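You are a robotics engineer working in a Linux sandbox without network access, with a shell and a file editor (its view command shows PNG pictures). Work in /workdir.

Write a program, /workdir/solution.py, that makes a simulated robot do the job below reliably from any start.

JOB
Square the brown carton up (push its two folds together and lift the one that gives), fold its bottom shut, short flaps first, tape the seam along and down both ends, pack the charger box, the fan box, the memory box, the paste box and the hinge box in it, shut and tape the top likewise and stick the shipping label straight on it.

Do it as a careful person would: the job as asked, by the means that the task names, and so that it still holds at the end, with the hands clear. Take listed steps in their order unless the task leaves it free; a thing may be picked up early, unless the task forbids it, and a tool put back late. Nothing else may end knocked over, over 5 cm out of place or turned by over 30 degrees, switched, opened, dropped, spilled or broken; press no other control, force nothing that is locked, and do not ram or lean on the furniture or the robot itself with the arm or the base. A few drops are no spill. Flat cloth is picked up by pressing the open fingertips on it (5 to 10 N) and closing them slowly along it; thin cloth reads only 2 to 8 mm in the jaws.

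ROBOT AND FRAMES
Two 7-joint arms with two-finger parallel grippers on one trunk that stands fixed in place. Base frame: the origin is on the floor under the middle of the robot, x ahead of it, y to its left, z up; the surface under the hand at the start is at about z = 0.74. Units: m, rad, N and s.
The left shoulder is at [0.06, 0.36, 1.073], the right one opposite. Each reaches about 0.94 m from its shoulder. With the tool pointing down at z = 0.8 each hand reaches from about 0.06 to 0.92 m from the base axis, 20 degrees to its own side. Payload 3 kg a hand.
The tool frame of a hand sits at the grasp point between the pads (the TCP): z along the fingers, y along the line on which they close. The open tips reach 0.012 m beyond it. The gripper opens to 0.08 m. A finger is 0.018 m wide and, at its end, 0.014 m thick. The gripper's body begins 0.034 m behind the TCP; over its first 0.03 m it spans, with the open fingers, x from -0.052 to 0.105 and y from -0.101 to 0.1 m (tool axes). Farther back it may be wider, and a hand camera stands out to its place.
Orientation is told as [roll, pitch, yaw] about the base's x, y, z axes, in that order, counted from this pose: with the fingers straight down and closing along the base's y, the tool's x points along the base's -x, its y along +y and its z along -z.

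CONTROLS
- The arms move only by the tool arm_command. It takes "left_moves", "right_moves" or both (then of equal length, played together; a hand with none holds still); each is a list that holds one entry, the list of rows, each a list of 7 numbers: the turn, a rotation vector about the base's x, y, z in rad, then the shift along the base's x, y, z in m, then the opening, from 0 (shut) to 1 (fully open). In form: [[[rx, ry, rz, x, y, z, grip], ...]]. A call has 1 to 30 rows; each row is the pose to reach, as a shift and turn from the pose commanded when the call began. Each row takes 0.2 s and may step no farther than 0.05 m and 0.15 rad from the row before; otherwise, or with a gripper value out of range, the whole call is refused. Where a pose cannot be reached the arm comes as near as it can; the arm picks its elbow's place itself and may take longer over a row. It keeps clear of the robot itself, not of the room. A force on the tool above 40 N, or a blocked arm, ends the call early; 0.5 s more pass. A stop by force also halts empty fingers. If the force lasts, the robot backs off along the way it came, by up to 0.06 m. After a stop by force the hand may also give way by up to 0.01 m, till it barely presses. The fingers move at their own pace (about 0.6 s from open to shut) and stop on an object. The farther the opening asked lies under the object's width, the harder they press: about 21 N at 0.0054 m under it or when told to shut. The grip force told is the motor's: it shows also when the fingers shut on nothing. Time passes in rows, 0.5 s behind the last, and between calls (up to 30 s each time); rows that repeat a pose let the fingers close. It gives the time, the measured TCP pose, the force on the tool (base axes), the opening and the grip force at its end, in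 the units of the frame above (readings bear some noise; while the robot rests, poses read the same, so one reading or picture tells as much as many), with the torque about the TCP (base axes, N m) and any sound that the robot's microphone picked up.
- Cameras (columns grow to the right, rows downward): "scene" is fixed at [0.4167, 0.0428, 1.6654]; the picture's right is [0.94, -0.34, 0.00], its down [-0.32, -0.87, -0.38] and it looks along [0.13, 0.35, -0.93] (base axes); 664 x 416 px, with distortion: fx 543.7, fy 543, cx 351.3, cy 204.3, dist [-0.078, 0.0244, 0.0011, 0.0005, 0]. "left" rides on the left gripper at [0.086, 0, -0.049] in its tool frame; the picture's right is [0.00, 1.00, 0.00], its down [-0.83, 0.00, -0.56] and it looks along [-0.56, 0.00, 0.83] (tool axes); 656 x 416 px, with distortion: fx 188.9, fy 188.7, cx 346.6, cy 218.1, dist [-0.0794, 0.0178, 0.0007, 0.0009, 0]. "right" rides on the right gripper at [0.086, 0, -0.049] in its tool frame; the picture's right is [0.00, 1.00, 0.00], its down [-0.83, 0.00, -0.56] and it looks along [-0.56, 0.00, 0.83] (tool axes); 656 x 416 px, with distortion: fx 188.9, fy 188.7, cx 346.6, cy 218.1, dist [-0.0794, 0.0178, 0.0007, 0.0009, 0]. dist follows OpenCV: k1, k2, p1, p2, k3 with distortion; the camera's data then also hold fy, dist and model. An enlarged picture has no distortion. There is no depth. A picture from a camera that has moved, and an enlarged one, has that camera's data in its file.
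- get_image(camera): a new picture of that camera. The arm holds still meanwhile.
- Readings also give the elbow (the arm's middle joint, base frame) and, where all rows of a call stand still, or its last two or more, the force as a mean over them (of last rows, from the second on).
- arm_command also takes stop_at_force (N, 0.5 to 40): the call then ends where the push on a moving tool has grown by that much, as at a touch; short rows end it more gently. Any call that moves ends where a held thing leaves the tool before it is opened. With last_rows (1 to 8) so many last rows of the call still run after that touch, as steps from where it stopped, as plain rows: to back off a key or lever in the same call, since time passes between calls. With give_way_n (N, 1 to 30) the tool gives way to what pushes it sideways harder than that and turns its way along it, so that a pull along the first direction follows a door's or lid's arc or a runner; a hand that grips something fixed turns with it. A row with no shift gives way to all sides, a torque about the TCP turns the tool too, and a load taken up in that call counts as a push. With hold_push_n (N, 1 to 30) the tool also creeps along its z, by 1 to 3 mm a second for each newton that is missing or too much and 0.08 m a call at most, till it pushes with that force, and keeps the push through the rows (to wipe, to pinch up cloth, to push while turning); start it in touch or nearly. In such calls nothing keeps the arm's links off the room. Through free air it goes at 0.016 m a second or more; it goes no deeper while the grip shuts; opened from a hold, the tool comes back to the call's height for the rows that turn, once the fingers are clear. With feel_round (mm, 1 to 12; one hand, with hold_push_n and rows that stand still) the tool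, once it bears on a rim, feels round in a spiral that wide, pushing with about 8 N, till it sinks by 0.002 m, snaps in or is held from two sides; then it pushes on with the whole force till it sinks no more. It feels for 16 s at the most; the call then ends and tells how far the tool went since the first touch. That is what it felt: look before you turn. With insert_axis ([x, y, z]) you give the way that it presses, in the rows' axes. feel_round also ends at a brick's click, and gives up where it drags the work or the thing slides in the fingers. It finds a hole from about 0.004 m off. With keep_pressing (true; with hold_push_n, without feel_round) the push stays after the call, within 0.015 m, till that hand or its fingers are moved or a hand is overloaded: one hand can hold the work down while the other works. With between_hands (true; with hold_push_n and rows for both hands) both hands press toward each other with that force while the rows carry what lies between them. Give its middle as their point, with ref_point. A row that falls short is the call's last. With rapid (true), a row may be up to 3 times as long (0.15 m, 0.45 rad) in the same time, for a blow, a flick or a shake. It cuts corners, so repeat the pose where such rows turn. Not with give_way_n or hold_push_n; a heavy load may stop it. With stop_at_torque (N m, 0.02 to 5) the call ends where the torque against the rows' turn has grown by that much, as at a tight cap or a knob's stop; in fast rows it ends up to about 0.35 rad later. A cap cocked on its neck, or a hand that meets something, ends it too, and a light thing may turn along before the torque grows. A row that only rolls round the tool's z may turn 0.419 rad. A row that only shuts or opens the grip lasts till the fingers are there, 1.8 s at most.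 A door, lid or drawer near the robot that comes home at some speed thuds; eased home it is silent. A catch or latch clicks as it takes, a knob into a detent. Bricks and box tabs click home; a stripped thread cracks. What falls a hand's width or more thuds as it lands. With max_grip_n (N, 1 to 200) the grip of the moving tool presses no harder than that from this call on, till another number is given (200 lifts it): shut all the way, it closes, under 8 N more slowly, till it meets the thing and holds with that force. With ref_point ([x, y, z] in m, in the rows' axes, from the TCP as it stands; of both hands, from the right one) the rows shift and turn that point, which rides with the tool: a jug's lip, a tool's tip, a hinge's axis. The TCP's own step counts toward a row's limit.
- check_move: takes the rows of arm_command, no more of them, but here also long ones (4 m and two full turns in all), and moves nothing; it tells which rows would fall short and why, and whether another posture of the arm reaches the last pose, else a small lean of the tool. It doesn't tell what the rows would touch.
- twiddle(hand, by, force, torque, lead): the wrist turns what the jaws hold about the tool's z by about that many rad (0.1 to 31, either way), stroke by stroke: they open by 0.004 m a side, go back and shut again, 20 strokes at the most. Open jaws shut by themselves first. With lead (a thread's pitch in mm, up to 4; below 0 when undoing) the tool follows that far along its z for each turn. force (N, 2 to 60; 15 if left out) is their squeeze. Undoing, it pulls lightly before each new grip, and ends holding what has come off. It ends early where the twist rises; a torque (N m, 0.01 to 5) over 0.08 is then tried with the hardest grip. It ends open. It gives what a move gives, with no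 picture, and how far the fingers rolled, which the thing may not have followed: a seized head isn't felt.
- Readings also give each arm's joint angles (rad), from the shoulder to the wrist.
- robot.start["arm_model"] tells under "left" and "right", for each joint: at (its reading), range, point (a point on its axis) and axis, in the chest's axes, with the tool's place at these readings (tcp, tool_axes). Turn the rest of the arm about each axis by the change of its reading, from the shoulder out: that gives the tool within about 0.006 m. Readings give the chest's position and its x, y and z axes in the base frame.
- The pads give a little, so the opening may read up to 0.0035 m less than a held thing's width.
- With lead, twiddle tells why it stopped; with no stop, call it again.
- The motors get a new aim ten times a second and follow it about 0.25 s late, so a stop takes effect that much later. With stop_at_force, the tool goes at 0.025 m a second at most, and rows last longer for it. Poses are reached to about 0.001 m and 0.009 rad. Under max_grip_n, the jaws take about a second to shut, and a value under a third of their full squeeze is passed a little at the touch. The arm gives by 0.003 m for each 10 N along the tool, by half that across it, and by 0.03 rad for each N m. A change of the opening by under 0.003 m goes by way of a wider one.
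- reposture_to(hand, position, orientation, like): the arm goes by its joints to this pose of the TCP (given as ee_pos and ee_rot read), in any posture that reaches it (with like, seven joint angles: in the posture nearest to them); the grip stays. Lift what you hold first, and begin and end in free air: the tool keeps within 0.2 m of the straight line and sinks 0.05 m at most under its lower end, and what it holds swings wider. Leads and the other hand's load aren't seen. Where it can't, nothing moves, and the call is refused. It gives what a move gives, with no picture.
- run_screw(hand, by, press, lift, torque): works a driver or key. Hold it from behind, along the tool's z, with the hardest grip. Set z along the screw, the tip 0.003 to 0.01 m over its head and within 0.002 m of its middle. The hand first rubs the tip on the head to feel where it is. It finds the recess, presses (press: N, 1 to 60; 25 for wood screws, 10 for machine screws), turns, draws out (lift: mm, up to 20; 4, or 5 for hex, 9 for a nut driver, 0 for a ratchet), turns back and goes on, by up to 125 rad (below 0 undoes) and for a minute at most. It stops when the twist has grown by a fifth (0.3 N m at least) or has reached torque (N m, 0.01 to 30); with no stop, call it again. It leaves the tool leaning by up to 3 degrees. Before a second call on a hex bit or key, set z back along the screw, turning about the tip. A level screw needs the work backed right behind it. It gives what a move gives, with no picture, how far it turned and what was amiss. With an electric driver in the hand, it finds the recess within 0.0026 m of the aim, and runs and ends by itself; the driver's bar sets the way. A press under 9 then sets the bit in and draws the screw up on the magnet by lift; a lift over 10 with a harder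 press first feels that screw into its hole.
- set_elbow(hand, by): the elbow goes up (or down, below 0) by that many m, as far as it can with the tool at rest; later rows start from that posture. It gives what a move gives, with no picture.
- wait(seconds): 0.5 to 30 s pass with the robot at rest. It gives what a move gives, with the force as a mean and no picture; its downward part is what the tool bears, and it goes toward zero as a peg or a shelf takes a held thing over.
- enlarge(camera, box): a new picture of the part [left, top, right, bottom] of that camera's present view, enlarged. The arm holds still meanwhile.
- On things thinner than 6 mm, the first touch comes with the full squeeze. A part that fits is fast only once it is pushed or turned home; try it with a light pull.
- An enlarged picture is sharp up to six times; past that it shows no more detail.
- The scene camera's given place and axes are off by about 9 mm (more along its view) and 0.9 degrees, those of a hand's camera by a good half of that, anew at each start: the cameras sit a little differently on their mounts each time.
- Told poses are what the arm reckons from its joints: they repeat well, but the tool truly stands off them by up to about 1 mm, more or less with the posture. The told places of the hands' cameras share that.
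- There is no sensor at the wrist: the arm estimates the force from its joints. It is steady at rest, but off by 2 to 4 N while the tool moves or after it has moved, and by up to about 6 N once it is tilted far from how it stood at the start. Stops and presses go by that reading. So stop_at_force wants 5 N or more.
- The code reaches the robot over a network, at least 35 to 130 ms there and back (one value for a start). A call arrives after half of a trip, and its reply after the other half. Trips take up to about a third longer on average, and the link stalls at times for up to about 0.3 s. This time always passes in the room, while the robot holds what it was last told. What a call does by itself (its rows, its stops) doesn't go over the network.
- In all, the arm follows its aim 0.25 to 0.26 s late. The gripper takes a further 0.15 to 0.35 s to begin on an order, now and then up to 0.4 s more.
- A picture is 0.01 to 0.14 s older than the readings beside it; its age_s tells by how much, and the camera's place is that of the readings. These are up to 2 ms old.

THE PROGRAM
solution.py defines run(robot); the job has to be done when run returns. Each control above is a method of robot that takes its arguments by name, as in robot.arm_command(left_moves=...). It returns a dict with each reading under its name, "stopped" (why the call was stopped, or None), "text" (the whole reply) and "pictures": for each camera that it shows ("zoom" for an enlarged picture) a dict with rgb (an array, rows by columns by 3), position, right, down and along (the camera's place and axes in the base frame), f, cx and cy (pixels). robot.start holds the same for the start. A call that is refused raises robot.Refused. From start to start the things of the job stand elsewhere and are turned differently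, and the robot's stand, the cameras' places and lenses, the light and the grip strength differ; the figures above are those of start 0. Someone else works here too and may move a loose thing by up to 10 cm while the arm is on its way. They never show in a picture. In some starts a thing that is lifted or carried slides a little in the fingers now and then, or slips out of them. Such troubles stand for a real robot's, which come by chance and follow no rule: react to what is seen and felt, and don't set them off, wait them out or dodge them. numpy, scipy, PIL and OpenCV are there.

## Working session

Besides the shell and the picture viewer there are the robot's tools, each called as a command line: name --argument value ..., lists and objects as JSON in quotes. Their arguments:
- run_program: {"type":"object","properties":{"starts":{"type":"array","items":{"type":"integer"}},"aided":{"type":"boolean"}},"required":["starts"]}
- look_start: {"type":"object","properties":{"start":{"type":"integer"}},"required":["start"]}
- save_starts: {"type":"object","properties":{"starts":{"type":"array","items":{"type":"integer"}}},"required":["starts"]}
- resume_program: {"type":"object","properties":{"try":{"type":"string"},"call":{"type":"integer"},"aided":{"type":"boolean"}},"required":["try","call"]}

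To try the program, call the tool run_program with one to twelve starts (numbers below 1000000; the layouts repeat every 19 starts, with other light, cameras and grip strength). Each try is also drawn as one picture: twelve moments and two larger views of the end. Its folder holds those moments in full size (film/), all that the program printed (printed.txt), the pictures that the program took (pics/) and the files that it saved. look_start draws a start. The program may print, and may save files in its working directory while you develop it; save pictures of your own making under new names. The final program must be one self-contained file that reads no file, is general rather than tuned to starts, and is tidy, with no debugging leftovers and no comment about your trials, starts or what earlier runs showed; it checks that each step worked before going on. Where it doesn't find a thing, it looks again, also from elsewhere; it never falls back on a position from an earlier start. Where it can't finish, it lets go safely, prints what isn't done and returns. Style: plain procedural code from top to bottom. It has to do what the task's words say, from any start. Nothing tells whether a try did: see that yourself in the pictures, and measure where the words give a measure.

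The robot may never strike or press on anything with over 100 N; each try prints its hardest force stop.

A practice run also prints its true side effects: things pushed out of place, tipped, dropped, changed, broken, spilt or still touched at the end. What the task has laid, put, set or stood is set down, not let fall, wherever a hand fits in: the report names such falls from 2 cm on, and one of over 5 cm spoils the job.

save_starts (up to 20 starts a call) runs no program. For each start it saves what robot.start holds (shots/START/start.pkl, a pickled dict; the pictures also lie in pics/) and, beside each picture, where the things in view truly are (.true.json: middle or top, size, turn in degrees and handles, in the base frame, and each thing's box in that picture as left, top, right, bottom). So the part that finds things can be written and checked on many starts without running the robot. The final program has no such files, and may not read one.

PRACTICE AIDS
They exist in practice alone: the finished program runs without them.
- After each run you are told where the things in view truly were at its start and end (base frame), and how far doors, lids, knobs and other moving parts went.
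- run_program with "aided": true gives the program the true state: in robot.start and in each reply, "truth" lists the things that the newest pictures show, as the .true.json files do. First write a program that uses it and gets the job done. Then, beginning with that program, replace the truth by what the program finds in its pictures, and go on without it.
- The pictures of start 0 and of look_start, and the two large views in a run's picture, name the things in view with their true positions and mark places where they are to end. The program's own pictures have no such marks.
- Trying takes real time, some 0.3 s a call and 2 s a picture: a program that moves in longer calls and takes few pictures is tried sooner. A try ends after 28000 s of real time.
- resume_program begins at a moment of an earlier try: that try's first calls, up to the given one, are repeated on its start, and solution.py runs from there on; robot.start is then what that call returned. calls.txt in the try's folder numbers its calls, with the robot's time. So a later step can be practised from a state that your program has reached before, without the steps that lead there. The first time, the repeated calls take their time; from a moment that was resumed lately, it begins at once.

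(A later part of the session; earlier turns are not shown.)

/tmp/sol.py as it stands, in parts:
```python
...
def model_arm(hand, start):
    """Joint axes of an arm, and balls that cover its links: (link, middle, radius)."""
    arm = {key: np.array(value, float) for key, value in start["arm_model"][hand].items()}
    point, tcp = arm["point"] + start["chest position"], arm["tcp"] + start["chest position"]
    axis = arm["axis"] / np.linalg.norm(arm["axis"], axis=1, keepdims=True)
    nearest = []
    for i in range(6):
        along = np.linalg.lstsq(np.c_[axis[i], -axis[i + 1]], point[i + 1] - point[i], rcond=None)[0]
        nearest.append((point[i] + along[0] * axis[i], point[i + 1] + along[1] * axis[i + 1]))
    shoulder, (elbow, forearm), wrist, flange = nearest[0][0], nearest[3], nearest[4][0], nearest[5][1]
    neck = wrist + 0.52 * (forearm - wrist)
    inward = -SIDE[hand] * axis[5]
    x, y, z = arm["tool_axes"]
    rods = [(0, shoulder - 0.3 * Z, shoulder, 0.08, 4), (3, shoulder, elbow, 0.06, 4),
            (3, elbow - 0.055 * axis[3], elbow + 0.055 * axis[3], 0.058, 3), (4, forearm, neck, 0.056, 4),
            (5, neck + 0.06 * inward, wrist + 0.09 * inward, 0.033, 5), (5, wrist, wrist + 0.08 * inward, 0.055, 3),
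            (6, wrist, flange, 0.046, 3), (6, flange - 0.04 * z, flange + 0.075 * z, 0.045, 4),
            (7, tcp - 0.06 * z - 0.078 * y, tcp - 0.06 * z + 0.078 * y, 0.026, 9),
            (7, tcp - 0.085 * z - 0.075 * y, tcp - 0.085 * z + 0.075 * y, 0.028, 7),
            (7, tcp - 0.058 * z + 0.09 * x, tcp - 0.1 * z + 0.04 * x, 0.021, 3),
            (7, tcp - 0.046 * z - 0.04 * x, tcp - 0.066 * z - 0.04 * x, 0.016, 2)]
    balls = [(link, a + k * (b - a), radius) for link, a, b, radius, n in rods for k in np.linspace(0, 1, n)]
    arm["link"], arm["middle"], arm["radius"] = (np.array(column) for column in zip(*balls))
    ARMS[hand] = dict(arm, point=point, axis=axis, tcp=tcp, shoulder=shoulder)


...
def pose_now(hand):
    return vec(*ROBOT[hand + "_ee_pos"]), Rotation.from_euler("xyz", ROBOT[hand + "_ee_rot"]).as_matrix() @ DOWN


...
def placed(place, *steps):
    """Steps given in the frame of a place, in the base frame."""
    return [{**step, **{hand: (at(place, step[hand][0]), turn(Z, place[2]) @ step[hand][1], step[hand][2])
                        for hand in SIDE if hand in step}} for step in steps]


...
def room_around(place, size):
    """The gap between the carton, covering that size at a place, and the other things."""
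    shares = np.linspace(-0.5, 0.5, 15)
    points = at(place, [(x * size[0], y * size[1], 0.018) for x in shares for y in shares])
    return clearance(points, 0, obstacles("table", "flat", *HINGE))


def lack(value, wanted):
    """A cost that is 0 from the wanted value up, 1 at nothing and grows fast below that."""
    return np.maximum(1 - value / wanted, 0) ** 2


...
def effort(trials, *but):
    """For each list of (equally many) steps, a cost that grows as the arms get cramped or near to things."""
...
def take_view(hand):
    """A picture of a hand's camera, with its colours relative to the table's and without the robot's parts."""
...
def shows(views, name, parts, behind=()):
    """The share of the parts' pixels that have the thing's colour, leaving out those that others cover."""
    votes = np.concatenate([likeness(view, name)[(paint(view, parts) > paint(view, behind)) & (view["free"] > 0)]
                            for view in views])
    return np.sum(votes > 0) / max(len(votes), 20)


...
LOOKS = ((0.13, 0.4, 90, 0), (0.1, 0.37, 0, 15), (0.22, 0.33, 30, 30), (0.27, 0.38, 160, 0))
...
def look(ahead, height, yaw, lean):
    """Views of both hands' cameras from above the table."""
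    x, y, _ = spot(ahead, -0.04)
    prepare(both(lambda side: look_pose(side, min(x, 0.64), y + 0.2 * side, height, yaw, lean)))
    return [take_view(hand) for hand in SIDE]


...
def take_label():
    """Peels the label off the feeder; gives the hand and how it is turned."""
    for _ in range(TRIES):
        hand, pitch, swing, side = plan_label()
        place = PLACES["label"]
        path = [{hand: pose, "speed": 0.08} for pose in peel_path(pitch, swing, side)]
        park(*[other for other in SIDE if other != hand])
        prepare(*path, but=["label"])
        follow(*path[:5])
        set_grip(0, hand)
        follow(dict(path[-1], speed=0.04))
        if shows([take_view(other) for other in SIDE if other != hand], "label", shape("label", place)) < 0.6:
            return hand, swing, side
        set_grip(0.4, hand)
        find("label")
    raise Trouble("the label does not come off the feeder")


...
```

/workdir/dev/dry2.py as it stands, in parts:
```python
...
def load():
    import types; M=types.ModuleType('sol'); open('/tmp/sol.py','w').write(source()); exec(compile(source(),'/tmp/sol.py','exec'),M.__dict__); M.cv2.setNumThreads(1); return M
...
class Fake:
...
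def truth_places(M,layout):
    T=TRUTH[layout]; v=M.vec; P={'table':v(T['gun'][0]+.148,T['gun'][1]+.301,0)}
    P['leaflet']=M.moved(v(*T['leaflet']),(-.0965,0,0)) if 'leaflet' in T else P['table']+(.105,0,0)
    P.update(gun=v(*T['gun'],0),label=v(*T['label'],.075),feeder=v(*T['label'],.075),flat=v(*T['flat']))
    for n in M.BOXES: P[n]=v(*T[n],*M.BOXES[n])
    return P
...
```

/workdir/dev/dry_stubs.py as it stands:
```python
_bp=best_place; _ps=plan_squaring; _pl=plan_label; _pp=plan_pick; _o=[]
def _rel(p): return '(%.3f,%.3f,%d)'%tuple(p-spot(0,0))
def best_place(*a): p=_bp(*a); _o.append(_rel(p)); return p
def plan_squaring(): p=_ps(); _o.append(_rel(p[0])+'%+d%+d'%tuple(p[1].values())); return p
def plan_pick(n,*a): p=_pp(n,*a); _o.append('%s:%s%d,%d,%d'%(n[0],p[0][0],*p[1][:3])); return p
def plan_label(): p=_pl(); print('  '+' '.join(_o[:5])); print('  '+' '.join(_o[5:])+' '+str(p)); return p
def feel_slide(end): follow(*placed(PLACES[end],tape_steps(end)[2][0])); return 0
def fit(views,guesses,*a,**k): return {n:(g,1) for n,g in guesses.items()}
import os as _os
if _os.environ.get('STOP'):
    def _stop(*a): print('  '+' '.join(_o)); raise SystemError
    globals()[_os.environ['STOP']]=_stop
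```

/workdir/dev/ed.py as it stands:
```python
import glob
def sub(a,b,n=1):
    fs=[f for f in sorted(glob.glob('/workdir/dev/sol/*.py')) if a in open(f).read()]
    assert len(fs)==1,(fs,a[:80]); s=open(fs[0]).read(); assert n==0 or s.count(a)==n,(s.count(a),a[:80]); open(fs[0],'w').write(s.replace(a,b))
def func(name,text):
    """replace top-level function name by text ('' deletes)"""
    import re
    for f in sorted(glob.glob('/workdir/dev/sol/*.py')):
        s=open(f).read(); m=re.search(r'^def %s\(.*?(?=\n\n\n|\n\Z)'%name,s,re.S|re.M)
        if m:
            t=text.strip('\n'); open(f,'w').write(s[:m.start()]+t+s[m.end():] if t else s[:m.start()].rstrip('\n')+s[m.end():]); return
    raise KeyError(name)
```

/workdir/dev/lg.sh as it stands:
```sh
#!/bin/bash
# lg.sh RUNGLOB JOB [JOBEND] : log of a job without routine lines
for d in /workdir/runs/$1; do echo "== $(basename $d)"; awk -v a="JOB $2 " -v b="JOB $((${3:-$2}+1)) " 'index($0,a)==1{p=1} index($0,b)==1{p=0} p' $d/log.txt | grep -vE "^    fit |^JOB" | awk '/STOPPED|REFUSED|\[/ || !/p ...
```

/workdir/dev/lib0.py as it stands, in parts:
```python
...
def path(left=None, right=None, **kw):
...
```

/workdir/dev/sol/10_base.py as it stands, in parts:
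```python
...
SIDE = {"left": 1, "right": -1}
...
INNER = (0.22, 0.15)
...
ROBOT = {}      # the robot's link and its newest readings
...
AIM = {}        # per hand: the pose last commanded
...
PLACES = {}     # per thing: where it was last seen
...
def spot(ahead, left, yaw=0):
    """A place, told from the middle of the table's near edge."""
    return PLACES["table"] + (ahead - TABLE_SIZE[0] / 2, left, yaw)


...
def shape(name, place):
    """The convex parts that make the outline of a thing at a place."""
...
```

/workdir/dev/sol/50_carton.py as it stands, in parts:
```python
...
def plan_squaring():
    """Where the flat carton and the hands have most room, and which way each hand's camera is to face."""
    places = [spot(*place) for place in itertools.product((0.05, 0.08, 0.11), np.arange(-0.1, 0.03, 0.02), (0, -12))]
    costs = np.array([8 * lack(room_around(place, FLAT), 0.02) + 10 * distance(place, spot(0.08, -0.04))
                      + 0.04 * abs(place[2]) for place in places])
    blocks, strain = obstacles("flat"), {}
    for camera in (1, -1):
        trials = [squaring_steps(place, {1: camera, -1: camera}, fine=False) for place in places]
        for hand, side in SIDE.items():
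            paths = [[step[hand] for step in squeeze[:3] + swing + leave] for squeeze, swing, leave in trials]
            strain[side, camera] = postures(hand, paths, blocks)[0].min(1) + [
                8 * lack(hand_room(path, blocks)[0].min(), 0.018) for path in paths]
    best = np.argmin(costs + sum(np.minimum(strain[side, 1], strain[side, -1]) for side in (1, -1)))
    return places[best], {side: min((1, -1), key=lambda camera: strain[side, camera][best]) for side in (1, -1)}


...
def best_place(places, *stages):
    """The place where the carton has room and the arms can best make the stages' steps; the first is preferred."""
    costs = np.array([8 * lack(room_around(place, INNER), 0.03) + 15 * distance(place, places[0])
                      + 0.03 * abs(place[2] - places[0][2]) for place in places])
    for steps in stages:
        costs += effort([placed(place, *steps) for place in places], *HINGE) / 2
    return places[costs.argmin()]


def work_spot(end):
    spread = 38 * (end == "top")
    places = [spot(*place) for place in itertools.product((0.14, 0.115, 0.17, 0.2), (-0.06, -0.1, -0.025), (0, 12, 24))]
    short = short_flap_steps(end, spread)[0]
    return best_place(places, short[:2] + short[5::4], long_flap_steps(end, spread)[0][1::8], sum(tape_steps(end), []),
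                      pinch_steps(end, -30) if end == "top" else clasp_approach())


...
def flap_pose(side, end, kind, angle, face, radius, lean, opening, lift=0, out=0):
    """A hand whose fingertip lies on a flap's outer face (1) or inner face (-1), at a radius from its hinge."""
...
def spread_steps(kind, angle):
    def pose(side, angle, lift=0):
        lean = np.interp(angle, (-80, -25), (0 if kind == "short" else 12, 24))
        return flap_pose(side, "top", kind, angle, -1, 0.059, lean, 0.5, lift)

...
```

```bash
cd /workdir && W=170 N=45 dev/lg.sh '047_start12' 12;  W=170 N=22 dev/lg.sh '047_start12' 4
```

```text
== 047_start12
    locate True top (0.4683,0.1303,22.6,-1.5,81.3,81.7,81.5,81.4) ERR(4,-9) -0.4 (old) btf=90 bw=91 ftf=90 ltf=90 lw=89 rtf=90 rw=89 
    locate True label (0.4248,0.4580,6.8) ERR(-1,0) 0.8  
    plan_label ['right', 40, 40, 1] 
#367 t799 rp park:1<take_label:6 l q(-0.0,-0.2,-0.0,1.3,-0.0,2.0,-1.6) dq0.03
#369 t805 rp take_label:7<stick_label:5 r q(1.2,0.9,0.0,1.2,-1.7,0.2,-2.4) dq0.03
#371 t809 mv take_label:8 |r F(3,-1,3) o32.3
#372 t811 mv take_label:9 |r F(4,-1,2) o0.4
#373 t816 mv take_label:10 |r e(1,-1,0) F(4,-1,0) o0.4
    shows label 0.67 
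#375 t818 mv take_label:13 |r e(0,-1,0) F(5,-2,2) o32.4
    locate False label (0.4248,0.4580,6.8) ERR(-35,480) 8.8  
    locate False label (0.4248,0.4580,6.8) ERR(31,539) -83.2  
    locate False label (0.4248,0.4580,6.8) ERR(-99,539) 66.8  
    locate False label (0.4248,0.4580,6.8) ERR(-142,457) -63.2  
TROUBLE find<take_label the label is not to be seen
#399 t849 wait let_go:2 |l F(0,1,1) o80.0 |r F(2,-1,0) o79.5
#400 t850 mv let_go:8 |l F(0,1,1) o80.0
#401 t851 mv let_go:9 |l F(0,2,1) o80.0
#402 t852 mv let_go:8 |r F(2,-1,1) o79.5
#403 t853 mv let_go:9 |r F(2,-1,1) o79.5
    locate True top (0.4683,0.1310,23.3,-1.0,81.3,82.2,78.1,80.8) ERR(4,-8) 0.3 (old) btf=90 bw=91 ftf=90 ltf=90 lw=89 rtf=90 rw=89 
    locate False label (0.4248,0.4580,6.8) ERR(37,539) -83.2  
    locate False label (0.4248,0.4580,6.8) ERR(-39,493) 6.8  
    locate False label (0.4248,0.4580,6.8) ERR(37,539) -83.2  
    locate False label (0.4248,0.4580,6.8) ERR(-96,540) 67.8  
    locate False label (0.4248,0.4580,6.8) ERR(-143,458) -63.2  
TROUBLE find the label is not to be seen
#437 t897 wait let_go:2 |l F(-1,1,1) o80.0 |r e(0,0,-1) F(1,-2,1) o79.5
#438 t898 mv let_go:8 |l F(-1,1,0) o80.0
#439 t899 mv let_go:9 |l F(-1,1,0) o80.0
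#440 t900 mv let_go:8 |r F(1,-2,0) o79.5
#441 t901 mv let_go:9 |r F(1,-1,0) o79.5
    locate True top (0.4681,0.1313,23.3,-1.0,81.8,81.6,78.3,81.1) ERR(4,-8) 0.3 (old) btf=90 bw=91 ftf=90 ltf=90 lw=89 rtf=90 rw=89 
    locate False label (0.4248,0.4580,6.8) ERR(38,539) -83.2  
    locate False label (0.4248,0.4580,6.8) ERR(-40,493) 6.8  
    locate False label (0.4248,0.4580,6.8) ERR(38,538) -83.2  
    locate False label (0.4248,0.4580,6.8) ERR(-96,540) 66.8  
    locate False label (0.4248,0.4580,6.8) ERR(-144,458) -63.2  
TROUBLE find the label is not to be seen
#475 t945 wait let_go:2 |l F(-2,1,-1) o80.0 |r F(4,-2,1) o79.5
#476 t946 mv let_go:8 |l F(0,1,-1) o80.0
#477 t947 mv let_go:9 |l F(0,1,-1) o80.0
#478 t948 mv let_go:8 |r F(2,-2,1) o79.5
#479 t949 mv let_go:9 |r F(2,-2,1) o79.5
    locate True top (0.4681,0.1311,23.3,-0.9,81.8,81.8,78.2,81.1) ERR(4,-8) 0.3 (old) btf=90 bw=91 ftf=90 ltf=90 lw=89 rtf=90 rw=89 
== 047_start12
    best_place ['(0.3950,0.1438,0.0)'] 
    locate True bottom (0.4415,0.1685,26.0,2.1,82.6,80.9,84.3,85.8) ERR(-1,-4) 1.0 bbf=90 bw=92 fbf=90 lbf=90 lw=88 rbf=90 rw=88 
#118 t311 rp turn_over:15<open_for_packing:9 l q(-0.4,-0.8,0.5,3.0,1.2,1.0,-1.9) dq0.05
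#119 t313 rp turn_over:15<open_for_packing:9 r q(0.8,0.2,-0.2,2.0,0.8,1.0,-1.9) dq0.01
#121 t317 mv turn_over:16 |l e(-1,3,0) F(-3,10,0) o80.0 |r e(3,-4,0) F(4,-8,-1) o79.9
#122 t324 mv turn_over:20 |l e(1,5,-1) F(4,13,-1) o80.0 |r e(1,-4,0) F(3,-10,2) o79.9
#123 t328 mv turn_over:20 |l F(0,1,-2) o80.0 |r e(0,-1,0) F(1,1,0) o79.9
    locate True top (0.3954,0.1407,-0.5,-2.1,0.4,1.0,0.4,1.4) ERR(-44,57) -0.5 btf=1 bw=92 ftf=0 ltf=0 lw=88 rtf=-0 rw=88 
#129 t340 rp push_flaps:3<spread_flaps:2 r q(0.8,0.0,0.1,2.4,0.6,0.5,-1.1) dq0.12
#130 t342 rp push_flaps:3<spread_flaps:2 l q(0.3,-0.5,0.0,2.8,0.6,0.8,-1.7) dq0.02
#132 t345 mv push_flaps:4 |l e(0,-44,45) F(1,-1,2) o39.9 |r e(0,45,46) F(2,4,3) o39.9 STOPPED stopped in row 9 (right hand): the force on the tool passed its limit at 40 
TROUBLE follow<follow<push_flaps<spread_flaps stopped in row 9 (right hand): the force on the tool passed its limit at 40 N (the readings are from after the stop); the co
#136 t347 wait let_go:2 |l F(0,-1,2) o40.0 |r e(0,-1,0) F(2,4,3) o39.9
#137 t348 mv let_go:8 |l F(1,-1,2) o55.9
#138 t351 mv let_go:9 |l e(-1,1,0) F(1,2,0) o56.0
#139 t352 mv let_go:8 |r F(2,1,2) o55.9
#140 t355 mv let_go:9 |r F(3,0,2) o55.9
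    best_place ['(0.3950,0.1438,0.0)'] 
    locate True top (0.3913,0.1231,-0.3,-1.8,0.4,-0.9,-7.1,-7.0) ERR(-48,39) -0.3 (old) bbf=90 btf=-9 bw=92 ftf=-8 ltf=0 lw=88 rtf=-0 rw=88 
#146 t363 rp push_flaps:3<spread_flaps:2 r q(0.8,-0.0,0.1,2.4,0.6,0.5,-1.2) dq0.02
#147 t364 rp push_flaps:3<spread_flaps:2 l q(0.3,-0.5,0.0,2.8,0.6,0.7,-1.7) dq0.03
#149 t368 mv push_flaps:4 |l e(1,0,1) F(-1,-3,5) o40.0 |r e(1,1,2) F(-1,2,6) o39.9
```

View /workdir/runs/047_start12/film.png

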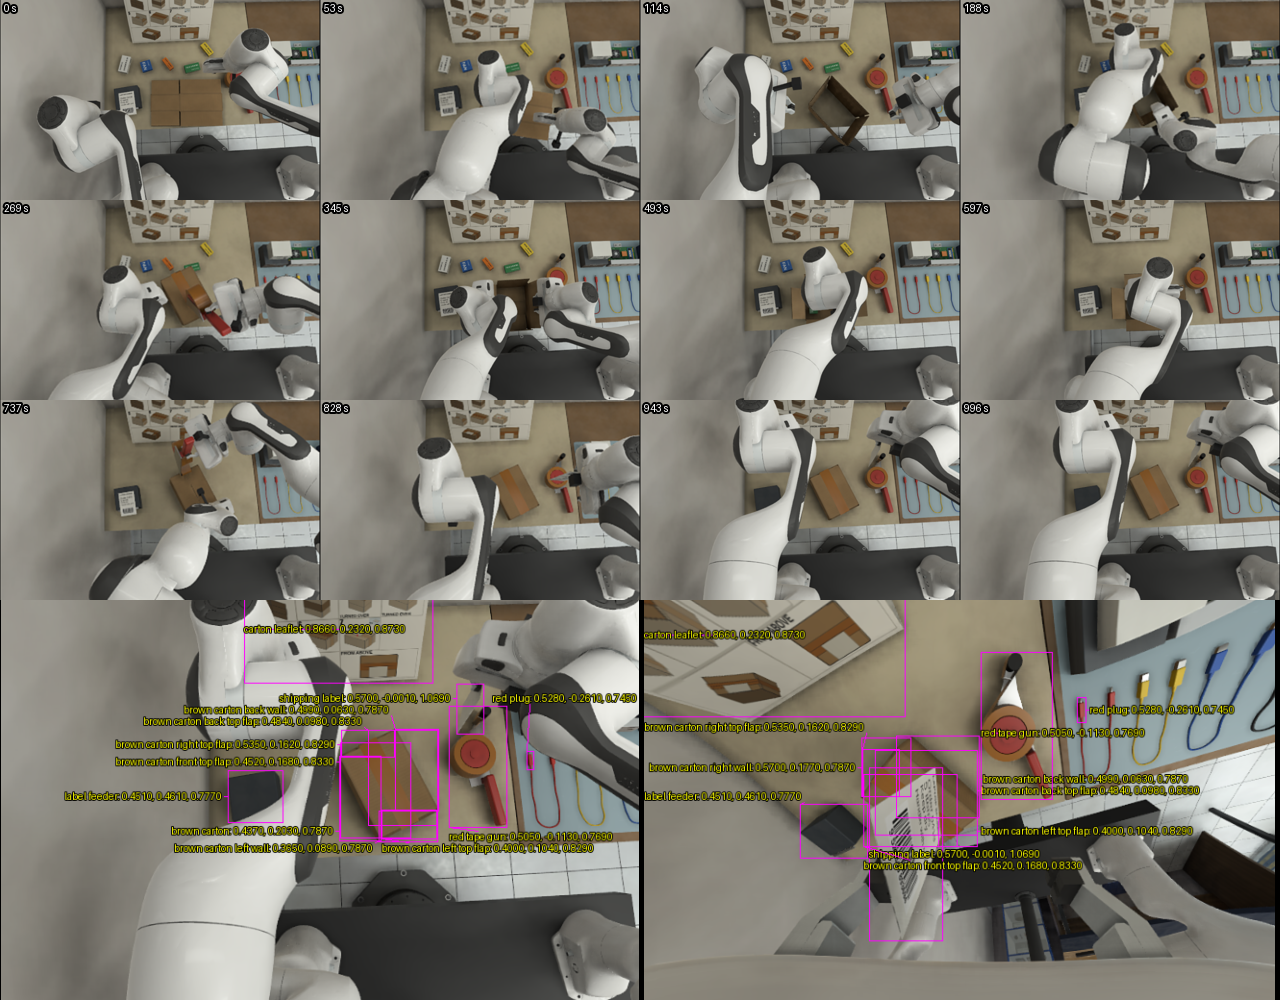

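```bash
cd /workdir && ls runs/047_start12/film | head -20; ls runs/047_start12/pics | grep png | awk 'NR>=30 && NR<=48' | tr '\n' ' '; sed -n 126,137p runs/047_start12/calls.txt | cut -c1-200; cat dev/mont.py | head -20; grep -h "push_flaps:4" runs/047_start*/log.txt | cut -c1-120
```

```text
00_0s.png
01_53s.png
02_114s.png
03_188s.png
04_269s.png
05_345s.png
06_493s.png
07_597s.png
08_737s.png
09_828s.png
10_943s.png
11_996s.png
139_scene.png 141_left.png 142_right.png 153_left.png 154_right.png 160_scene.png 161_left.png 162_right.png 171_left.png 172_right.png 183_left.png 184_right.png 196_left.png 197_right.png 204_scene.png 208_left.png 209_right.png 215_left.png 229_scene.png 126 337.4 s arm_command
127 337.4 s get_image
128 337.6 s get_image
129 340.2 s reposture_to
130 341.8 s reposture_to
131 343.0 s arm_command
132 345.2 s arm_command
133 345.3 s get_image
134 345.4 s get_image
135 345.6 s get_image
136 347.1 s wait
137 348.5 s arm_command
import sys,cv2,numpy as np,glob,os
# usage: mont.py out cols scale files...  (hand pictures are turned upright with suffix :r)
out,cols,sc=sys.argv[1],int(sys.argv[2]),float(sys.argv[3])
ims=[]
for f in sys.argv[4:]:
    r=f.endswith(':r'); f=f[:-2] if r else f
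    for g in sorted(glob.glob(f)):
        i=cv2.imread(g)
        if r: i=i[::-1,::-1]
        W,H=int(664*sc),int(416*sc); k=min(W/i.shape[1],H/i.shape[0])
        i=cv2.resize(i,None,fx=k,fy=k,interpolation=cv2.INTER_AREA if k<1 else cv2.INTER_CUBIC)
        c=np.zeros((H,W,3),np.uint8); c[:i.shape[0],:i.shape[1]]=i[:H,:W]
        cv2.putText(c,os.path.basename(g)[:-4],(3,14),0,0.5,(0,0,0),3);cv2.putText(c,os.path.basename(g)[:-4],(3,14),0,0.5,(0,255,255),1)
        ims.append(c)
while len(ims)%cols: ims.append(ims[0]*0)
cv2.imwrite(out,np.vstack([np.hstack(ims[k:k+cols]) for k in range(0,len(ims),cols)]))
#62 t165 mv push_flaps:4 |l e(-1,-0,2) F(-5,0,5) o80.0 |r e(1,1,3) F(7,0,5) o80.0
#73 t207 mv push_flaps:4 |l e(1,-0,4) F(2,0,15) o32.2 |r e(-0,1,4) F(1,0,13) o31.7
#132 t345 mv push_flaps:4 |l e(-0,-44,45) F(1,-1,2) o39.9 |r e(0,45,46) F(2,4,3) o39.9 STOPPED stopped in row 9 (right h
#149 t368 mv push_flaps:4 |l e(1,-0,1) F(-1,-3,5) o40.0 |r e(1,1,2) F(-1,2,6) o39.9
#171 t416 mv push_flaps:4 |l e(1,0,1) F(1,-1,4) o40.1 |r e(0,1,1) F(4,1,4) o40.3
#306 t646 mv push_flaps:4 |l e(-2,-1,2) F(-9,-0,10) o80.0 |r e(4,2,5) F(12,3,10) o80.0
#317 t688 mv push_flaps:4 |l e(1,-1,4) F(5,1,12) o31.8 |r e(-0,1,5) F(2,-2,11) o31.5
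#62 t162 mv push_flaps:4 |l e(-1,-1,2) F(-3,1,6) o80.0 |r e(1,1,3) F(2,-1,5) o80.0
#73 t204 mv push_flaps:4 |l e(1,-1,4) F(-1,-2,10) o32.5 |r e(0,1,5) F(-0,2,7) o31.9
#132 t341 mv push_flaps:4 |l e(1,-1,2) F(-1,-3,5) o39.9 |r e(0,1,2) F(1,4,3) o39.9
#154 t386 mv push_flaps:4 |l e(-0,0,1) F(1,-1,5) o40.1 |r e(0,-0,1) F(-1,2,3) o40.1
#312 t651 mv push_flaps:4 |l e(-2,-2,2) F(-4,-2,7) o80.0 |r e(4,2,5) F(6,3,7) o80.0
#323 t692 mv push_flaps:4 |l e(0,-1,5) F(-2,-0,12) o32.3 |r e(-1,2,5) F(-2,2,8) o32.1
#62 t159 mv push_flaps:4 |l e(-0,-1,2) F(-1,-1,3) o80.0 |r e(1,1,4) F(4,3,7) o80.0
#73 t199 mv push_flaps:4 |l e(1,-1,5) F(1,-2,9) o32.4 |r e(0,1,5) F(2,1,10) o31.7
#161 t400 mv push_flaps:4 |l e(0,-0,2) F(0,-1,3) o40.1 |r e(0,1,2) F(0,4,3) o39.8
#183 t444 mv push_flaps:4 |l e(0,-0,1) F(-0,-1,2) o40.1 |r e(-0,0,1) F(1,4,2) o40.2
#399 t780 mv push_flaps:4 |l e(-2,-2,3) F(-6,-2,8) o80.0 |r e(4,3,5) F(8,3,10) o80.0
#410 t822 mv push_flaps:4 |l e(1,-2,5) F(3,-2,11) o31.7 |r e(-0,1,5) F(-0,2,12) o31.9
#62 t162 mv push_flaps:4 |l e(-1,-1,2) F(-2,-1,5) o80.0 |r e(2,1,4) F(4,3,6) o80.0
#73 t202 mv push_flaps:4 |l e(0,-0,4) F(-0,1,12) o31.8 |r e(-1,2,5) F(-3,0,10) o31.6
#133 t349 mv push_flaps:4 |l e(0,-0,1) F(1,-2,5) o40.0 |r e(0,1,2) F(1,4,4) o39.8
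#155 t394 mv push_flaps:4 |l e(0,-0,1) F(2,0,3) o40.2 |r e(0,0,2) F(1,2,2) o40.4
#313 t655 mv push_flaps:4 |l e(-1,-2,2) F(-2,-3,6) o80.0 |r e(1,1,3) F(2,2,4) o80.0
#324 t696 mv push_flaps:4 |l e(1,-1,5) F(-1,1,12) o31.6 |r e(-0,2,5) F(-2,0,9) o31.8
```

```bash
cd /workdir && ls runs/047_start12/pics | grep png | awk 'NR>=22 && NR<=32' | tr '\n' ' '; python3 dev/mont.py v/a.png 2 .8 runs/047_start12/pics/153_left.png runs/047_start12/pics/160_scene.png runs/047_start12/pics/161_left.png runs/047_start12/pics/162_right.png
```

```text
086_left.png 087_right.png 096_scene.png 100_left.png 101_right.png 107_right.png 137_left.png 138_right.png 139_scene.png 141_left.png 142_right.png 
```

View /workdir/v/a.png

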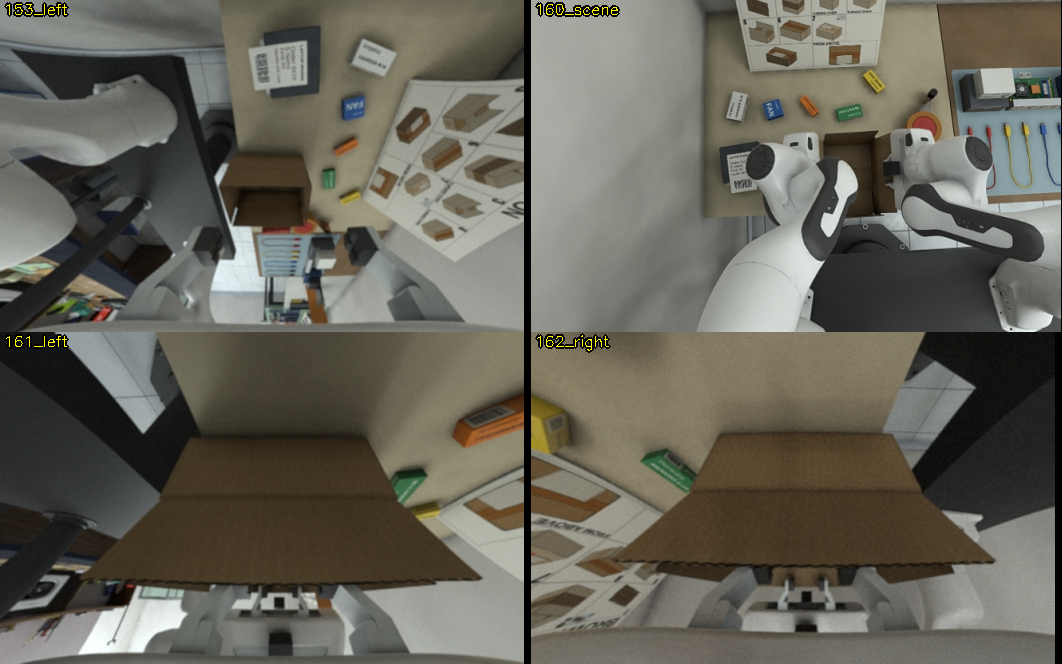

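```bash
cd /workdir && W=130 dev/lg.sh '047_start5' 5 6 | grep -v let_go | head -60
```

```text
== 047_start5
    locate True top (0.3848,0.1646,89.3,-0.7,-47.2,-48.6,-43.8,-42.8) ERR(1,1) 0.3 btf=-43 ftf=-42 ltf=-48 lw=88 rtf=-48 rw=88 
    locate True memory (0.5840,0.2469,116.3) ERR(1,-2) 0.3  
    plan_pick ['left', (180, 44, 0)] 
#192 t458 rp park:1<pick:4 r q(0.1,-0.6,0.0,2.4,0.0,1.4,-1.5) dq0.01
#194 t461 rp pick:5<pack:11 l q(-0.3,0.6,0.9,1.7,-0.8,1.8,-0.3) dq0.01
#196 t464 mv pick:6 |l e(0,-1,0) F(1,-2,0) o56.0
#198 t465 mv pick:10 |l F(0,-1,0) o56.0
#199 t466 mv pick:11 |l e(0,0,12) F(1,-2,0) o56.0 STOPPED stopped in row 4 (left hand): the force on the tool changed by as much a
TROUBLE require<pick the fingers meet something at the memory box
    locate True top (0.3679,0.1638,90.2,-0.7,-47.0,-48.5,-42.9,-42.9) ERR(1,1) 0.2 btf=-43 ftf=-42 ltf=-48 lw=88 rtf=-48 rw=88 
#213 t482 rp move_carton:15<pack:4 l q(-0.6,-0.7,0.6,2.9,0.8,1.1,-0.6) dq0.04
#214 t485 rp move_carton:15<pack:4 r q(0.9,-0.2,-0.0,2.6,0.6,0.5,-2.8) dq0.07
#216 t489 mv move_carton:16 |l F(1,0,-3) o3.2 |r e(0,1,2) F(0,1,4) o3.2
#217 t495 mv move_carton:18 |l e(1,0,-1) F(1,0,-2) o56.3 |r e(0,1,0) F(1,1,0) o56.2
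    locate True top (0.3859,0.1702,89.4,-0.7,-43.2,-49.3,-43.3,-42.5) ERR(1,0) 0.4 btf=-43 ftf=-42 ltf=-36 lw=88 rtf=-37 rw=88 
    locate True memory (0.5841,0.2471,115.3) ERR(1,-2) -0.7  
    plan_pick ['left', (180, 44, 0)] 
#223 t506 rp park:1<pick:4 r q(0.1,-0.6,0.0,2.4,0.0,1.4,-1.5) dq0.01
#225 t510 rp pick:5<pack:11 l q(-0.3,0.6,0.9,1.7,-0.8,1.8,-0.4) dq0.01
#227 t512 mv pick:6 |l F(0,-1,0) o56.0
#229 t514 mv pick:10 |l F(0,-2,0) o56.0
#230 t515 mv pick:11 |l e(0,-1,5) F(1,-2,0) o56.0 STOPPED stopped in row 4 (left hand): the force on the tool changed by as much a
TROUBLE require<pick the fingers meet something at the memory box
    locate True top (0.3693,0.1702,89.7,-0.7,-43.2,-49.2,-42.7,-42.6) ERR(1,0) 0.7 btf=-43 ftf=-42 ltf=-36 lw=88 rtf=-37 rw=88 
#244 t531 rp move_carton:15<pack:4 l q(-0.6,-0.7,0.5,2.9,0.8,1.1,-0.6) dq0.03
#245 t534 rp move_carton:15<pack:4 r q(0.9,-0.1,0.0,2.6,0.6,0.5,-2.7) dq0.05
#247 t538 mv move_carton:16 |l F(3,0,0) o3.2 |r e(0,1,0) F(-1,1,2) o3.2
#248 t544 mv move_carton:18 |l F(1,1,-2) o56.2 |r e(0,1,0) F(0,0,-2) o56.2
    locate True top (0.3849,0.1645,90.1,-0.8,-44.6,-47.9,-43.1,-42.6) ERR(1,1) 0.1 btf=-43 ftf=-42 ltf=-36 lw=88 rtf=-37 rw=88 
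    locate True memory (0.5843,0.2467,116.3) ERR(1,-2) 0.3  
    plan_pick ['left', (180, 44, 0)] 
#254 t553 rp park:1<pick:4 r q(0.1,-0.6,0.0,2.4,0.0,1.4,-1.5) dq0.01
#256 t557 rp pick:5<pack:11 l q(-0.3,0.6,0.9,1.7,-0.8,1.8,-0.4) dq0.01
#258 t560 mv pick:6 |l e(-1,0,0) F(0,-1,0) o56.0
#260 t561 mv pick:10 |l F(1,-1,0) o56.0
#261 t562 mv pick:11 |l F(0,-2,0) o56.0
#262 t564 mv pick:17 |l F(0,-1,-1) o40.6
#263 t566 mv pick:20 |l F(1,-1,-1) o40.6
#264 t568 rp put_in:7<pack:13 l q(0.5,-0.2,0.0,2.4,-0.2,1.4,0.7) dq0.01
#266 t571 mv put_in:8 |l F(1,-1,0) o40.6
#267 t573 mv put_in:9 |l F(0,-1,-1) o40.6
#268 t574 mv put_in:12 |l F(1,0,0) o50.6
#269 t576 mv put_in:16 |l e(0,-1,0) F(1,0,-1) o0.0
#270 t579 mv put_in:18 |l F(0,0,0) o0.0
#271 t581 mv put_in:20 |l F(0,0,-2) o0.0
    END 5 bbf=90 btf=-43 bw=92 fbf=90 ftf=-42 lbf=90 ltf=-36 lw=88 rbf=90 rtf=-38 rw=88
    locate True top (0.3827,0.1641,88.4,-0.7,-44.1,-47.7,-42.7,-43.0) ERR(1,1) 0.4 btf=-43 ftf=-42 ltf=-36 lw=88 rtf=-38 rw=88 
    locate True paste (0.6515,0.1564,90.1) ERR(0,-3) 0.1  
    plan_pick ['left', (225, -4, 0)] 
#278 t591 rp park:1<pick:4 r q(0.1,-0.6,0.0,2.4,0.0,1.4,-1.5) dq0.01
#280 t595 rp pick:5<pack:11 l q(0.3,0.3,0.1,1.9,0.0,0.9,-0.5) dq0.05
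#282 t597 mv pick:6 |l e(0,-1,0) F(0,1,0) o63.8
TROUBLE require<pick the paste box has moved
    locate True top (0.3827,0.1642,88.4,-0.8,-45.3,-47.9,-43.0,-43.3) ERR(1,1) 0.4 btf=-43 bw=92 ftf=-42 ltf=-36 lw=88 rtf=-38 rw=
    locate True paste (0.5642,0.1993,93.3) ERR(0,-4) -1.7  
    plan_pick ['left', (225, 44, 0)] 
#297 t612 rp park:1<pick:4 r q(0.1,-0.6,0.0,2.4,0.0,1.4,-1.5) dq0.01
#299 t616 rp pick:5<pack:11 l q(0.4,0.5,-0.0,1.6,-0.2,1.8,-0.3) dq0.01
#301 t618 mv pick:6 |l F(0,-3,0) o63.8
```

```bash
cd /workdir && W=130 dev/lg.sh '047_start17' 7 | grep -v let_go | head -40;  W=130 dev/lg.sh '047_start9' 8 | grep -v let_go | head -24
```

```text
== 047_start17
    locate True top (0.5343,0.1140,89.8,-0.3,-47.8,-47.9,-43.6,-42.7) ERR(0,0) -0.2 btf=-42 ftf=-42 ltf=-48 lw=89 rtf=-48 rw=89 
    locate True charger (0.7667,0.3978,93.4) ERR(-1,0) 0.4  
    plan_pick ['left', (210, 20, 0)] 
#209 t475 rp park:1<pick:4 r q(0.1,-0.6,0.0,2.4,0.0,1.4,-1.5) dq0.01
#211 t478 rp pick:5<pack:11 l q(0.1,0.7,-0.1,1.2,-0.2,1.4,-0.9) dq0.01
#213 t481 mv pick:6 |l F(2,1,1) o79.6
#215 t482 mv pick:10 |l F(2,0,1) o79.6
#216 t483 mv pick:11 |l F(1,0,1) o79.6
#217 t485 mv pick:17 |l F(0,1,2) o47.7
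#218 t488 mv pick:20 |l e(-1,0,2) F(0,1,-1) o0.0 STOPPED stopped in row 7 (left hand): the held thing left the tool; the commanded
TROUBLE follow<follow<pick stopped in row 7 (left hand): the held thing left the tool; the commanded pose is now the measured one
    locate True top (0.5340,0.1140,89.9,-0.3,-47.9,-47.7,-43.8,-42.7) ERR(0,0) -0.1 btf=-42 ftf=-42 ltf=-48 lw=89 rtf=-48 rw=89 
    locate True charger (0.7714,0.3927,123.2) ERR(-1,-1) 0.2  
    locate True charger (0.7715,0.3927,123.4) ERR(-1,-1) 0.4  
    plan_pick ['left', (180, 8, 0)] 
#232 t505 rp park:1<pick:4 r q(0.1,-0.6,0.0,2.4,0.0,1.4,-1.5) dq0.01
#234 t508 rp pick:5<pack:11 l q(0.0,0.6,-0.0,1.3,-0.1,1.2,-1.0) dq0.01
#236 t511 mv pick:6 |l F(0,0,1) o61.7
#238 t512 mv pick:10 |l e(0,-1,0) F(1,0,2) o61.7
#239 t514 mv pick:11 |l F(1,1,1) o61.7
#240 t516 mv pick:17 |l F(0,0,2) o47.7
#241 t518 mv pick:20 |l e(-1,0,0) F(0,0,-1) o47.7
#242 t520 rp put_in:7<pack:13 l q(0.4,0.2,0.0,1.9,0.0,1.3,0.5) dq0.01
#244 t523 mv put_in:8 |l F(2,1,-1) o47.7
#245 t525 mv put_in:9 |l F(1,-1,0) o47.7
#246 t526 mv put_in:12 |l F(0,0,2) o58.6
#247 t528 mv put_in:20 |l e(-1,0,0) F(0,1,0) o58.6
    END 7 bbf=90 btf=-42 bw=91 fbf=90 ftf=-42 lbf=90 ltf=-48 lw=89 rbf=90 rtf=-48 rw=89
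== 047_start9
    locate True top (0.4315,0.1654,89.7,-0.2,-49.1,-48.8,-44.7,-42.2) ERR(1,1) -0.3 btf=-42 bw=91 ftf=-43 ltf=-48 lw=89 rtf=-48 rw
    locate True fan (0.7177,0.2561,52.9) ERR(2,1) -0.1  
    plan_pick ['left', (270, 8, 0)] 
#232 t516 rp park:1<pick:4 r q(0.1,-0.6,0.0,2.4,0.0,1.4,-1.5) dq0.01
#234 t520 rp pick:5<pack:11 l q(0.2,0.5,-0.0,1.5,-0.1,1.2,-0.5) dq0.01
#236 t522 mv pick:6 |l e(0,0,1) F(0,1,1) o69.0
#238 t524 mv pick:10 |l F(0,0,-1) o69.0
#239 t525 mv pick:11 |l F(1,-1,-1) o69.0
#240 t527 mv pick:17 |l F(1,0,0) o54.4
#241 t529 mv pick:20 |l e(0,0,-2) F(0,0,0) o0.0 STOPPED stopped in row 7 (left hand): the held thing left the tool; the commanded 
TROUBLE follow<follow<pick stopped in row 7 (left hand): the held thing left the tool; the commanded pose is now the measured one
    locate True top (0.4314,0.1652,89.7,-0.1,-49.0,-48.6,-44.6,-42.2) ERR(1,1) -0.3 btf=-42 ftf=-43 ltf=-48 lw=89 rtf=-48 rw=89 
    locate True fan (0.7172,0.2459,49.8) ERR(1,1) -0.2  
    locate True fan (0.7172,0.2459,49.7) ERR(1,1) -0.3  
    plan_pick ['left', (270, 8, 0)] 
#255 t547 rp park:1<pick:4 r q(0.1,-0.6,0.0,2.4,0.0,1.4,-1.5) dq0.01
#257 t550 rp pick:5<pack:11 l q(0.2,0.5,-0.0,1.5,-0.1,1.2,-0.5) dq0.02
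#259 t553 mv pick:6 |l e(1,0,0) F(0,0,1) o69.0
#261 t554 mv pick:10 |l F(1,0,0) o69.0
#262 t556 mv pick:11 |l e(0,0,-1) F(1,1,1) o69.0
#263 t557 mv pick:17 |l e(0,0,-1) F(0,2,0) o54.4
#264 t559 mv pick:20 |l F(1,-1,-1) o54.4
#265 t562 rp put_in:7<pack:13 l q(0.4,-0.2,0.0,2.5,0.1,1.0,0.4) dq0.01
```

```bash
cd /workdir; cat dev/rv.py | head -40; python3 - <<'E'
import sys; sys.path.insert(0,'dev')
from ed import *
sub('''return flap_pose(side, "top", kind, angle, -1, 0.059, lean, 0.5, lift)''','''return flap_pose(side, "top", kind, angle, -1, np.interp(angle, (-70, -30), (0.059, 0.065)), lean, 0.5, lift)''')
sub('''shows([take_view(other) for other in SIDE if other != hand], "label", shape("label", place)) < 0.6''','''shows([take_view(hand)], "label", shape("label", place)) < 0.6''')
sub('''    point, tcp = arm["point"]''','''    arm["range"][3, 0] = 0.62   # the arm is at full stretch well before the elbow's stop
    point, tcp = arm["point"]''')
E
cat > /tmp/ws.py <<'E'
import sys; sys.path.insert(0,'/workdir/dev')
import dry2, numpy as np, itertools
L=int(sys.argv[1]); end=sys.argv[2]; M=dry2.load(); R=dry2.Fake(M,L,True)
M.ROBOT.update(R.start,link=R,sounds='')
for h in M.SIDE: M.model_arm(h,R.start); M.AIM[h]=(*M.pose_now(h),1.)
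M.PLACES.update(dry2.truth_places(M,L)); del M.PLACES['flat']
if end=='top':
    for n in M.BOXES: del M.PLACES[n]
M.take_view=lambda *a:None
M.look(*M.LOOKS[0])
C=list(itertools.product((0.14, 0.115, 0.17, 0.2), (-0.06, -0.1, -0.025), (0, 12, 24,-12)))
def bp(places,*stages):
    places=[M.spot(*c) for c in C]
    T=[[8*M.lack(M.room_around(p,M.INNER),.03) for p in places]]+[M.effort([M.placed(p,*s) for p in places],*M.HINGE)/2 for s in stages]
    T=np.array(T).T
    for i in np.argsort(T.sum(1))[:14]: print(C[i],T[i],'%.1f'%T[i].sum(),'room %.0f'%(1000*M.room_around(places[i],M.INNER)))
M.best_place=bp
M.work_spot(end)
E
python3 /tmp/ws.py 5 bottom
```

```text
"""offline replay of a run's views"""
import os; os.environ['OMP_NUM_THREADS']='1'; os.environ['OPENBLAS_NUM_THREADS']='1'
import sys,glob,pickle,copy,types,numpy as np,cv2
np.set_printoptions(precision=3,suppress=True,linewidth=220)
def load():
    src=''.join(open(f).read() for f in sorted(glob.glob('/workdir/dev/sol/*.py'))); M=types.ModuleType('sol'); open('/tmp/sol.py','w').write(src); exec(compile(src,'/tmp/sol.py','exec'),M.__dict__); cv2.setNumThreads(1); return M
class Run:
    def __init__(s,pat,M=None):
        s.d=glob.glob('/workdir/runs/'+pat)[0]; s.D=pickle.load(open(s.d+'/dev.pkl','rb')); s.M=M or load(); s.V={v['n']:v for v in s.D['views']}
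        files=sorted(f for f in glob.glob(s.d+'/pics/*.png') if not os.path.basename(f).startswith('000'))[-len(s.V):]
        for v,f in zip(s.D['views'],files): v['file']=f; assert v['camera'] in f or 'zoom' in f,(f,v['camera'])
        for h in s.M.SIDE: s.M.model_arm(h,s.D['start'])
    def state(s,n):
        M=s.M; v=s.V[n]
        for k,x in (('PLACES','places'),('CAMERAS','cameras'),('ROBOT','robot')): getattr(M,k).clear(); getattr(M,k).update(copy.deepcopy(v[x]))
        for h in M.SIDE: M.AIM[h]=(*M.pose_now(h),M.ROBOT[h+'_opening']/.08)
    def view(s,n):
        M=s.M; v=s.V[n]; s.state(n); p=dict(v['pic'],rgb=cv2.imread(v['file'])[:,:,::-1],n=n)
        M.ROBOT['link']=types.SimpleNamespace(get_image=lambda camera:{'pictures':{camera:p}}); return M.take_view(v['camera'])
    def truth(s,*ns):
        return {t['name']:t for n in ns for t in (s.V[n]['truth'] or [])}
    def carton(s,ns,near):
        """true place of the standing carton (x,y,yaw,skew) from wall centres/inside"""
        T=s.truth(*ns); M=s.M; t=T.get('brown carton inside'); w=[T[k] for k in T if k.endswith(' wall') and 'carton' in k]
        if not t or not w: return None
        lw=w[0]['now'] if 'back' not in w[0]['name'] else 180-w[0]['now']; yaw=near+M.wrap(t['yaw']-near,180); up=t['top'][2]>.87
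        skew=(90-lw)*(1 if up else -1); front=M.turn(M.Z,t['yaw'])@M.vec(0,-1,0); sgn=np.sign(front@M.turn(M.Z,yaw)[:,1])
        return M.vec(*M.moved(M.vec(*t['top'][:2],yaw),(-sgn*.075*M.sin(skew),sgn*.075*(1-M.cos(skew)),0)),skew)
def draw(M,v,things,k=2,like=None,crop=None):
    im=np.clip(v['rgb'],0,255).astype(np.uint8)[:,:,::-1]
    if like: im=np.dstack([(127+120*M.likeness(v,like)).astype(np.uint8)]*3)
    im=cv2.resize(im,None,fx=k,fy=k,interpolation=cv2.INTER_CUBIC); im[cv2.resize(v['free'],None,fx=k,fy=k)<.5,1]//=2; pts=[]
    for i,(n,p) in enumerate(things):
        for part in (M.shape(n,p) if isinstance(n,str) else p):
            h=cv2.convexHull(M.project(v,part).astype(np.float32),returnPoints=False)[:,0]; P=np.vstack([np.linspace(part[a],part[b],6) for a,b in zip(h,np.roll(h,-1))]); q=(M.project(v,P)+.5)*k-.5; pts.append(q)
            cv2.polylines(im,[np.round(q*16).astype(np.int32)],True,((255,255,0),(0,0,255),(0,255,0))[i%3],1,cv2.LINE_AA,4)
    if crop:
        c=(np.vstack(pts).min(0)+np.vstack(pts).max(0))/2; im=cv2.getRectSubPix(im,crop,tuple(np.round(c)+.5))
    return im
(0.17, -0.1, -12) [0.   1.16 0.17 5.92 0.49] 7.7 room 34
(0.14, -0.1, -12) [ 0.    0.69  0.16 10.23  0.28] 11.4 room 39
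(0.2, -0.025, 24) [8.   0.24 0.51 0.83 3.83] 13.4 room 0
(0.2, -0.025, 12) [8.   0.27 0.23 3.32 5.91] 17.7 room 0
(0.17, -0.025, 24) [ 5.62  0.21  1.36  1.96 14.48] 23.6 room 5
(0.2, -0.06, -12) [ 5.1   3.53  0.2  13.23  6.22] 28.3 room 6
(0.2, -0.06, 24) [ 8.    0.23  0.42  1.58 20.52] 30.8 room 0
(0.2, -0.1, -12) [ 0.    1.88  0.19 26.53  3.24] 31.8 room 35
(0.17, -0.1, 12) [ 0.51  0.23  0.22  3.19 29.62] 33.8 room 22
(0.17, -0.06, -12) [ 3.44  2.52  0.18 27.75  0.31] 34.2 room 10
(0.17, -0.06, 24) [ 1.06  0.2   1.08  2.48 29.84] 34.7 room 19
(0.2, -0.1, 12) [ 4.78  0.26  0.2   2.04 29.45] 36.7 room 7
(0.2, -0.06, 12) [ 8.    0.26  0.21  1.58 29.45] 39.5 room 0
(0.2, -0.025, -12) [ 8.    4.84  0.22 27.82  1.2 ] 42.1 room 0
```

```bash
cd /workdir && python3 - <<'E'
import sys; sys.path.insert(0,'dev')
from ed import *
sub('''8 * lack(room_around(place, INNER), 0.03) + 15''','''20 * lack(room_around(place, INNER), 0.03) + 15''')
sub('''    places = [spot(*place) for place in itertools.product((0.14, 0.115, 0.17, 0.2), (-0.06, -0.1, -0.025), (0, 12, 24))]
''','''    places = [spot(*place) for place in
              itertools.product((0.14, 0.115, 0.17, 0.2), (-0.06, -0.1, -0.025), (0, 12, 24, -12))]
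''')
E
python3 /tmp/ws.py 5 top | head -6 & python3 /tmp/ws.py 17 bottom | head -6; wait;  HIDE=look,~,put_in python3 dev/dry2.py 5,17 | grep -vE "(take|lay)_gun:: r.hand/gun -[78]$" | cut -c1-170
```

```text
(0.2, -0.025, 24) [0.   0.37 1.34 1.07 0.28] 3.0 room 117
(0.2, -0.06, 24) [0.   0.36 1.2  1.58 0.28] 3.4 room 85
(0.2, -0.06, 12) [0.   0.39 0.34 2.86 0.31] 3.9 room 102
(0.2, -0.025, 12) [0.   0.4  0.35 4.59 0.31] 5.7 room 136
(0.2, -0.1, 12) [0.   0.39 2.22 3.01 0.31] 5.9 room 63
(0.17, -0.025, 24) [0.   0.34 2.88 2.55 0.25] 6.0 room 114
(0.115, -0.1, 0) [0.   0.61 0.26 0.67 0.73] 2.3 room 61
(0.115, -0.1, 12) [0.   0.43 0.27 1.08 1.37] 3.2 room 80
(0.115, -0.06, 0) [0.   0.87 0.27 1.67 0.41] 3.2 room 99
(0.115, -0.025, 0) [0.   1.53 0.28 2.89 0.42] 5.1 room 99
(0.14, -0.025, 0) [0.   3.14 0.31 1.48 0.45] 5.4 room 74
(0.115, -0.06, 12) [0.   0.41 0.28 2.93 3.26] 6.9 room 91
== 5: 294 calls, 710 s sim, cpu 48
  stand_up:: l.q4 29 r.hand/gun -4
  take_gun:: r.hand/gun -7 r.q7 9
  run_tape:bot: l.q4 72 r.q5 0 r.q2 0
  stick_on_wall:bot: l.q4 72 r.q2 0
  run_tape<tape_shutbottom SHORT: right 27
  stick_on_wall<run_tapebottom SHORT: right 28
  push_flaps:top: l.q4 44
  pick:mem: l.hand/top 4
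  (0.110,-0.040,0)-1+1 (0.170,-0.100,-12) (0.120,-0.055,0) (0.120,-0.030,90) m:l150,32,0
  p:l225,-4,0 c:l195,8,0 f:l180,8,0 h:l180,8,0 (0.200,-0.025,24) ('right', 50, 40, 1)
== 17: 294 calls, 709 s sim, cpu 49
  push_flaps:bot: l.q4 0
  push_flaps<fold_shutbottom SHORT: left 104
  (0.050,-0.040,0)+1+1 (0.115,-0.100,0) (0.085,-0.055,0) (0.085,-0.030,90) m:l180,-4,0
  p:l165,8,0 c:l210,20,0 f:l0,8,0 h:r210,20,-10 (0.115,-0.060,12) ('left', 40, 40, 1)
```

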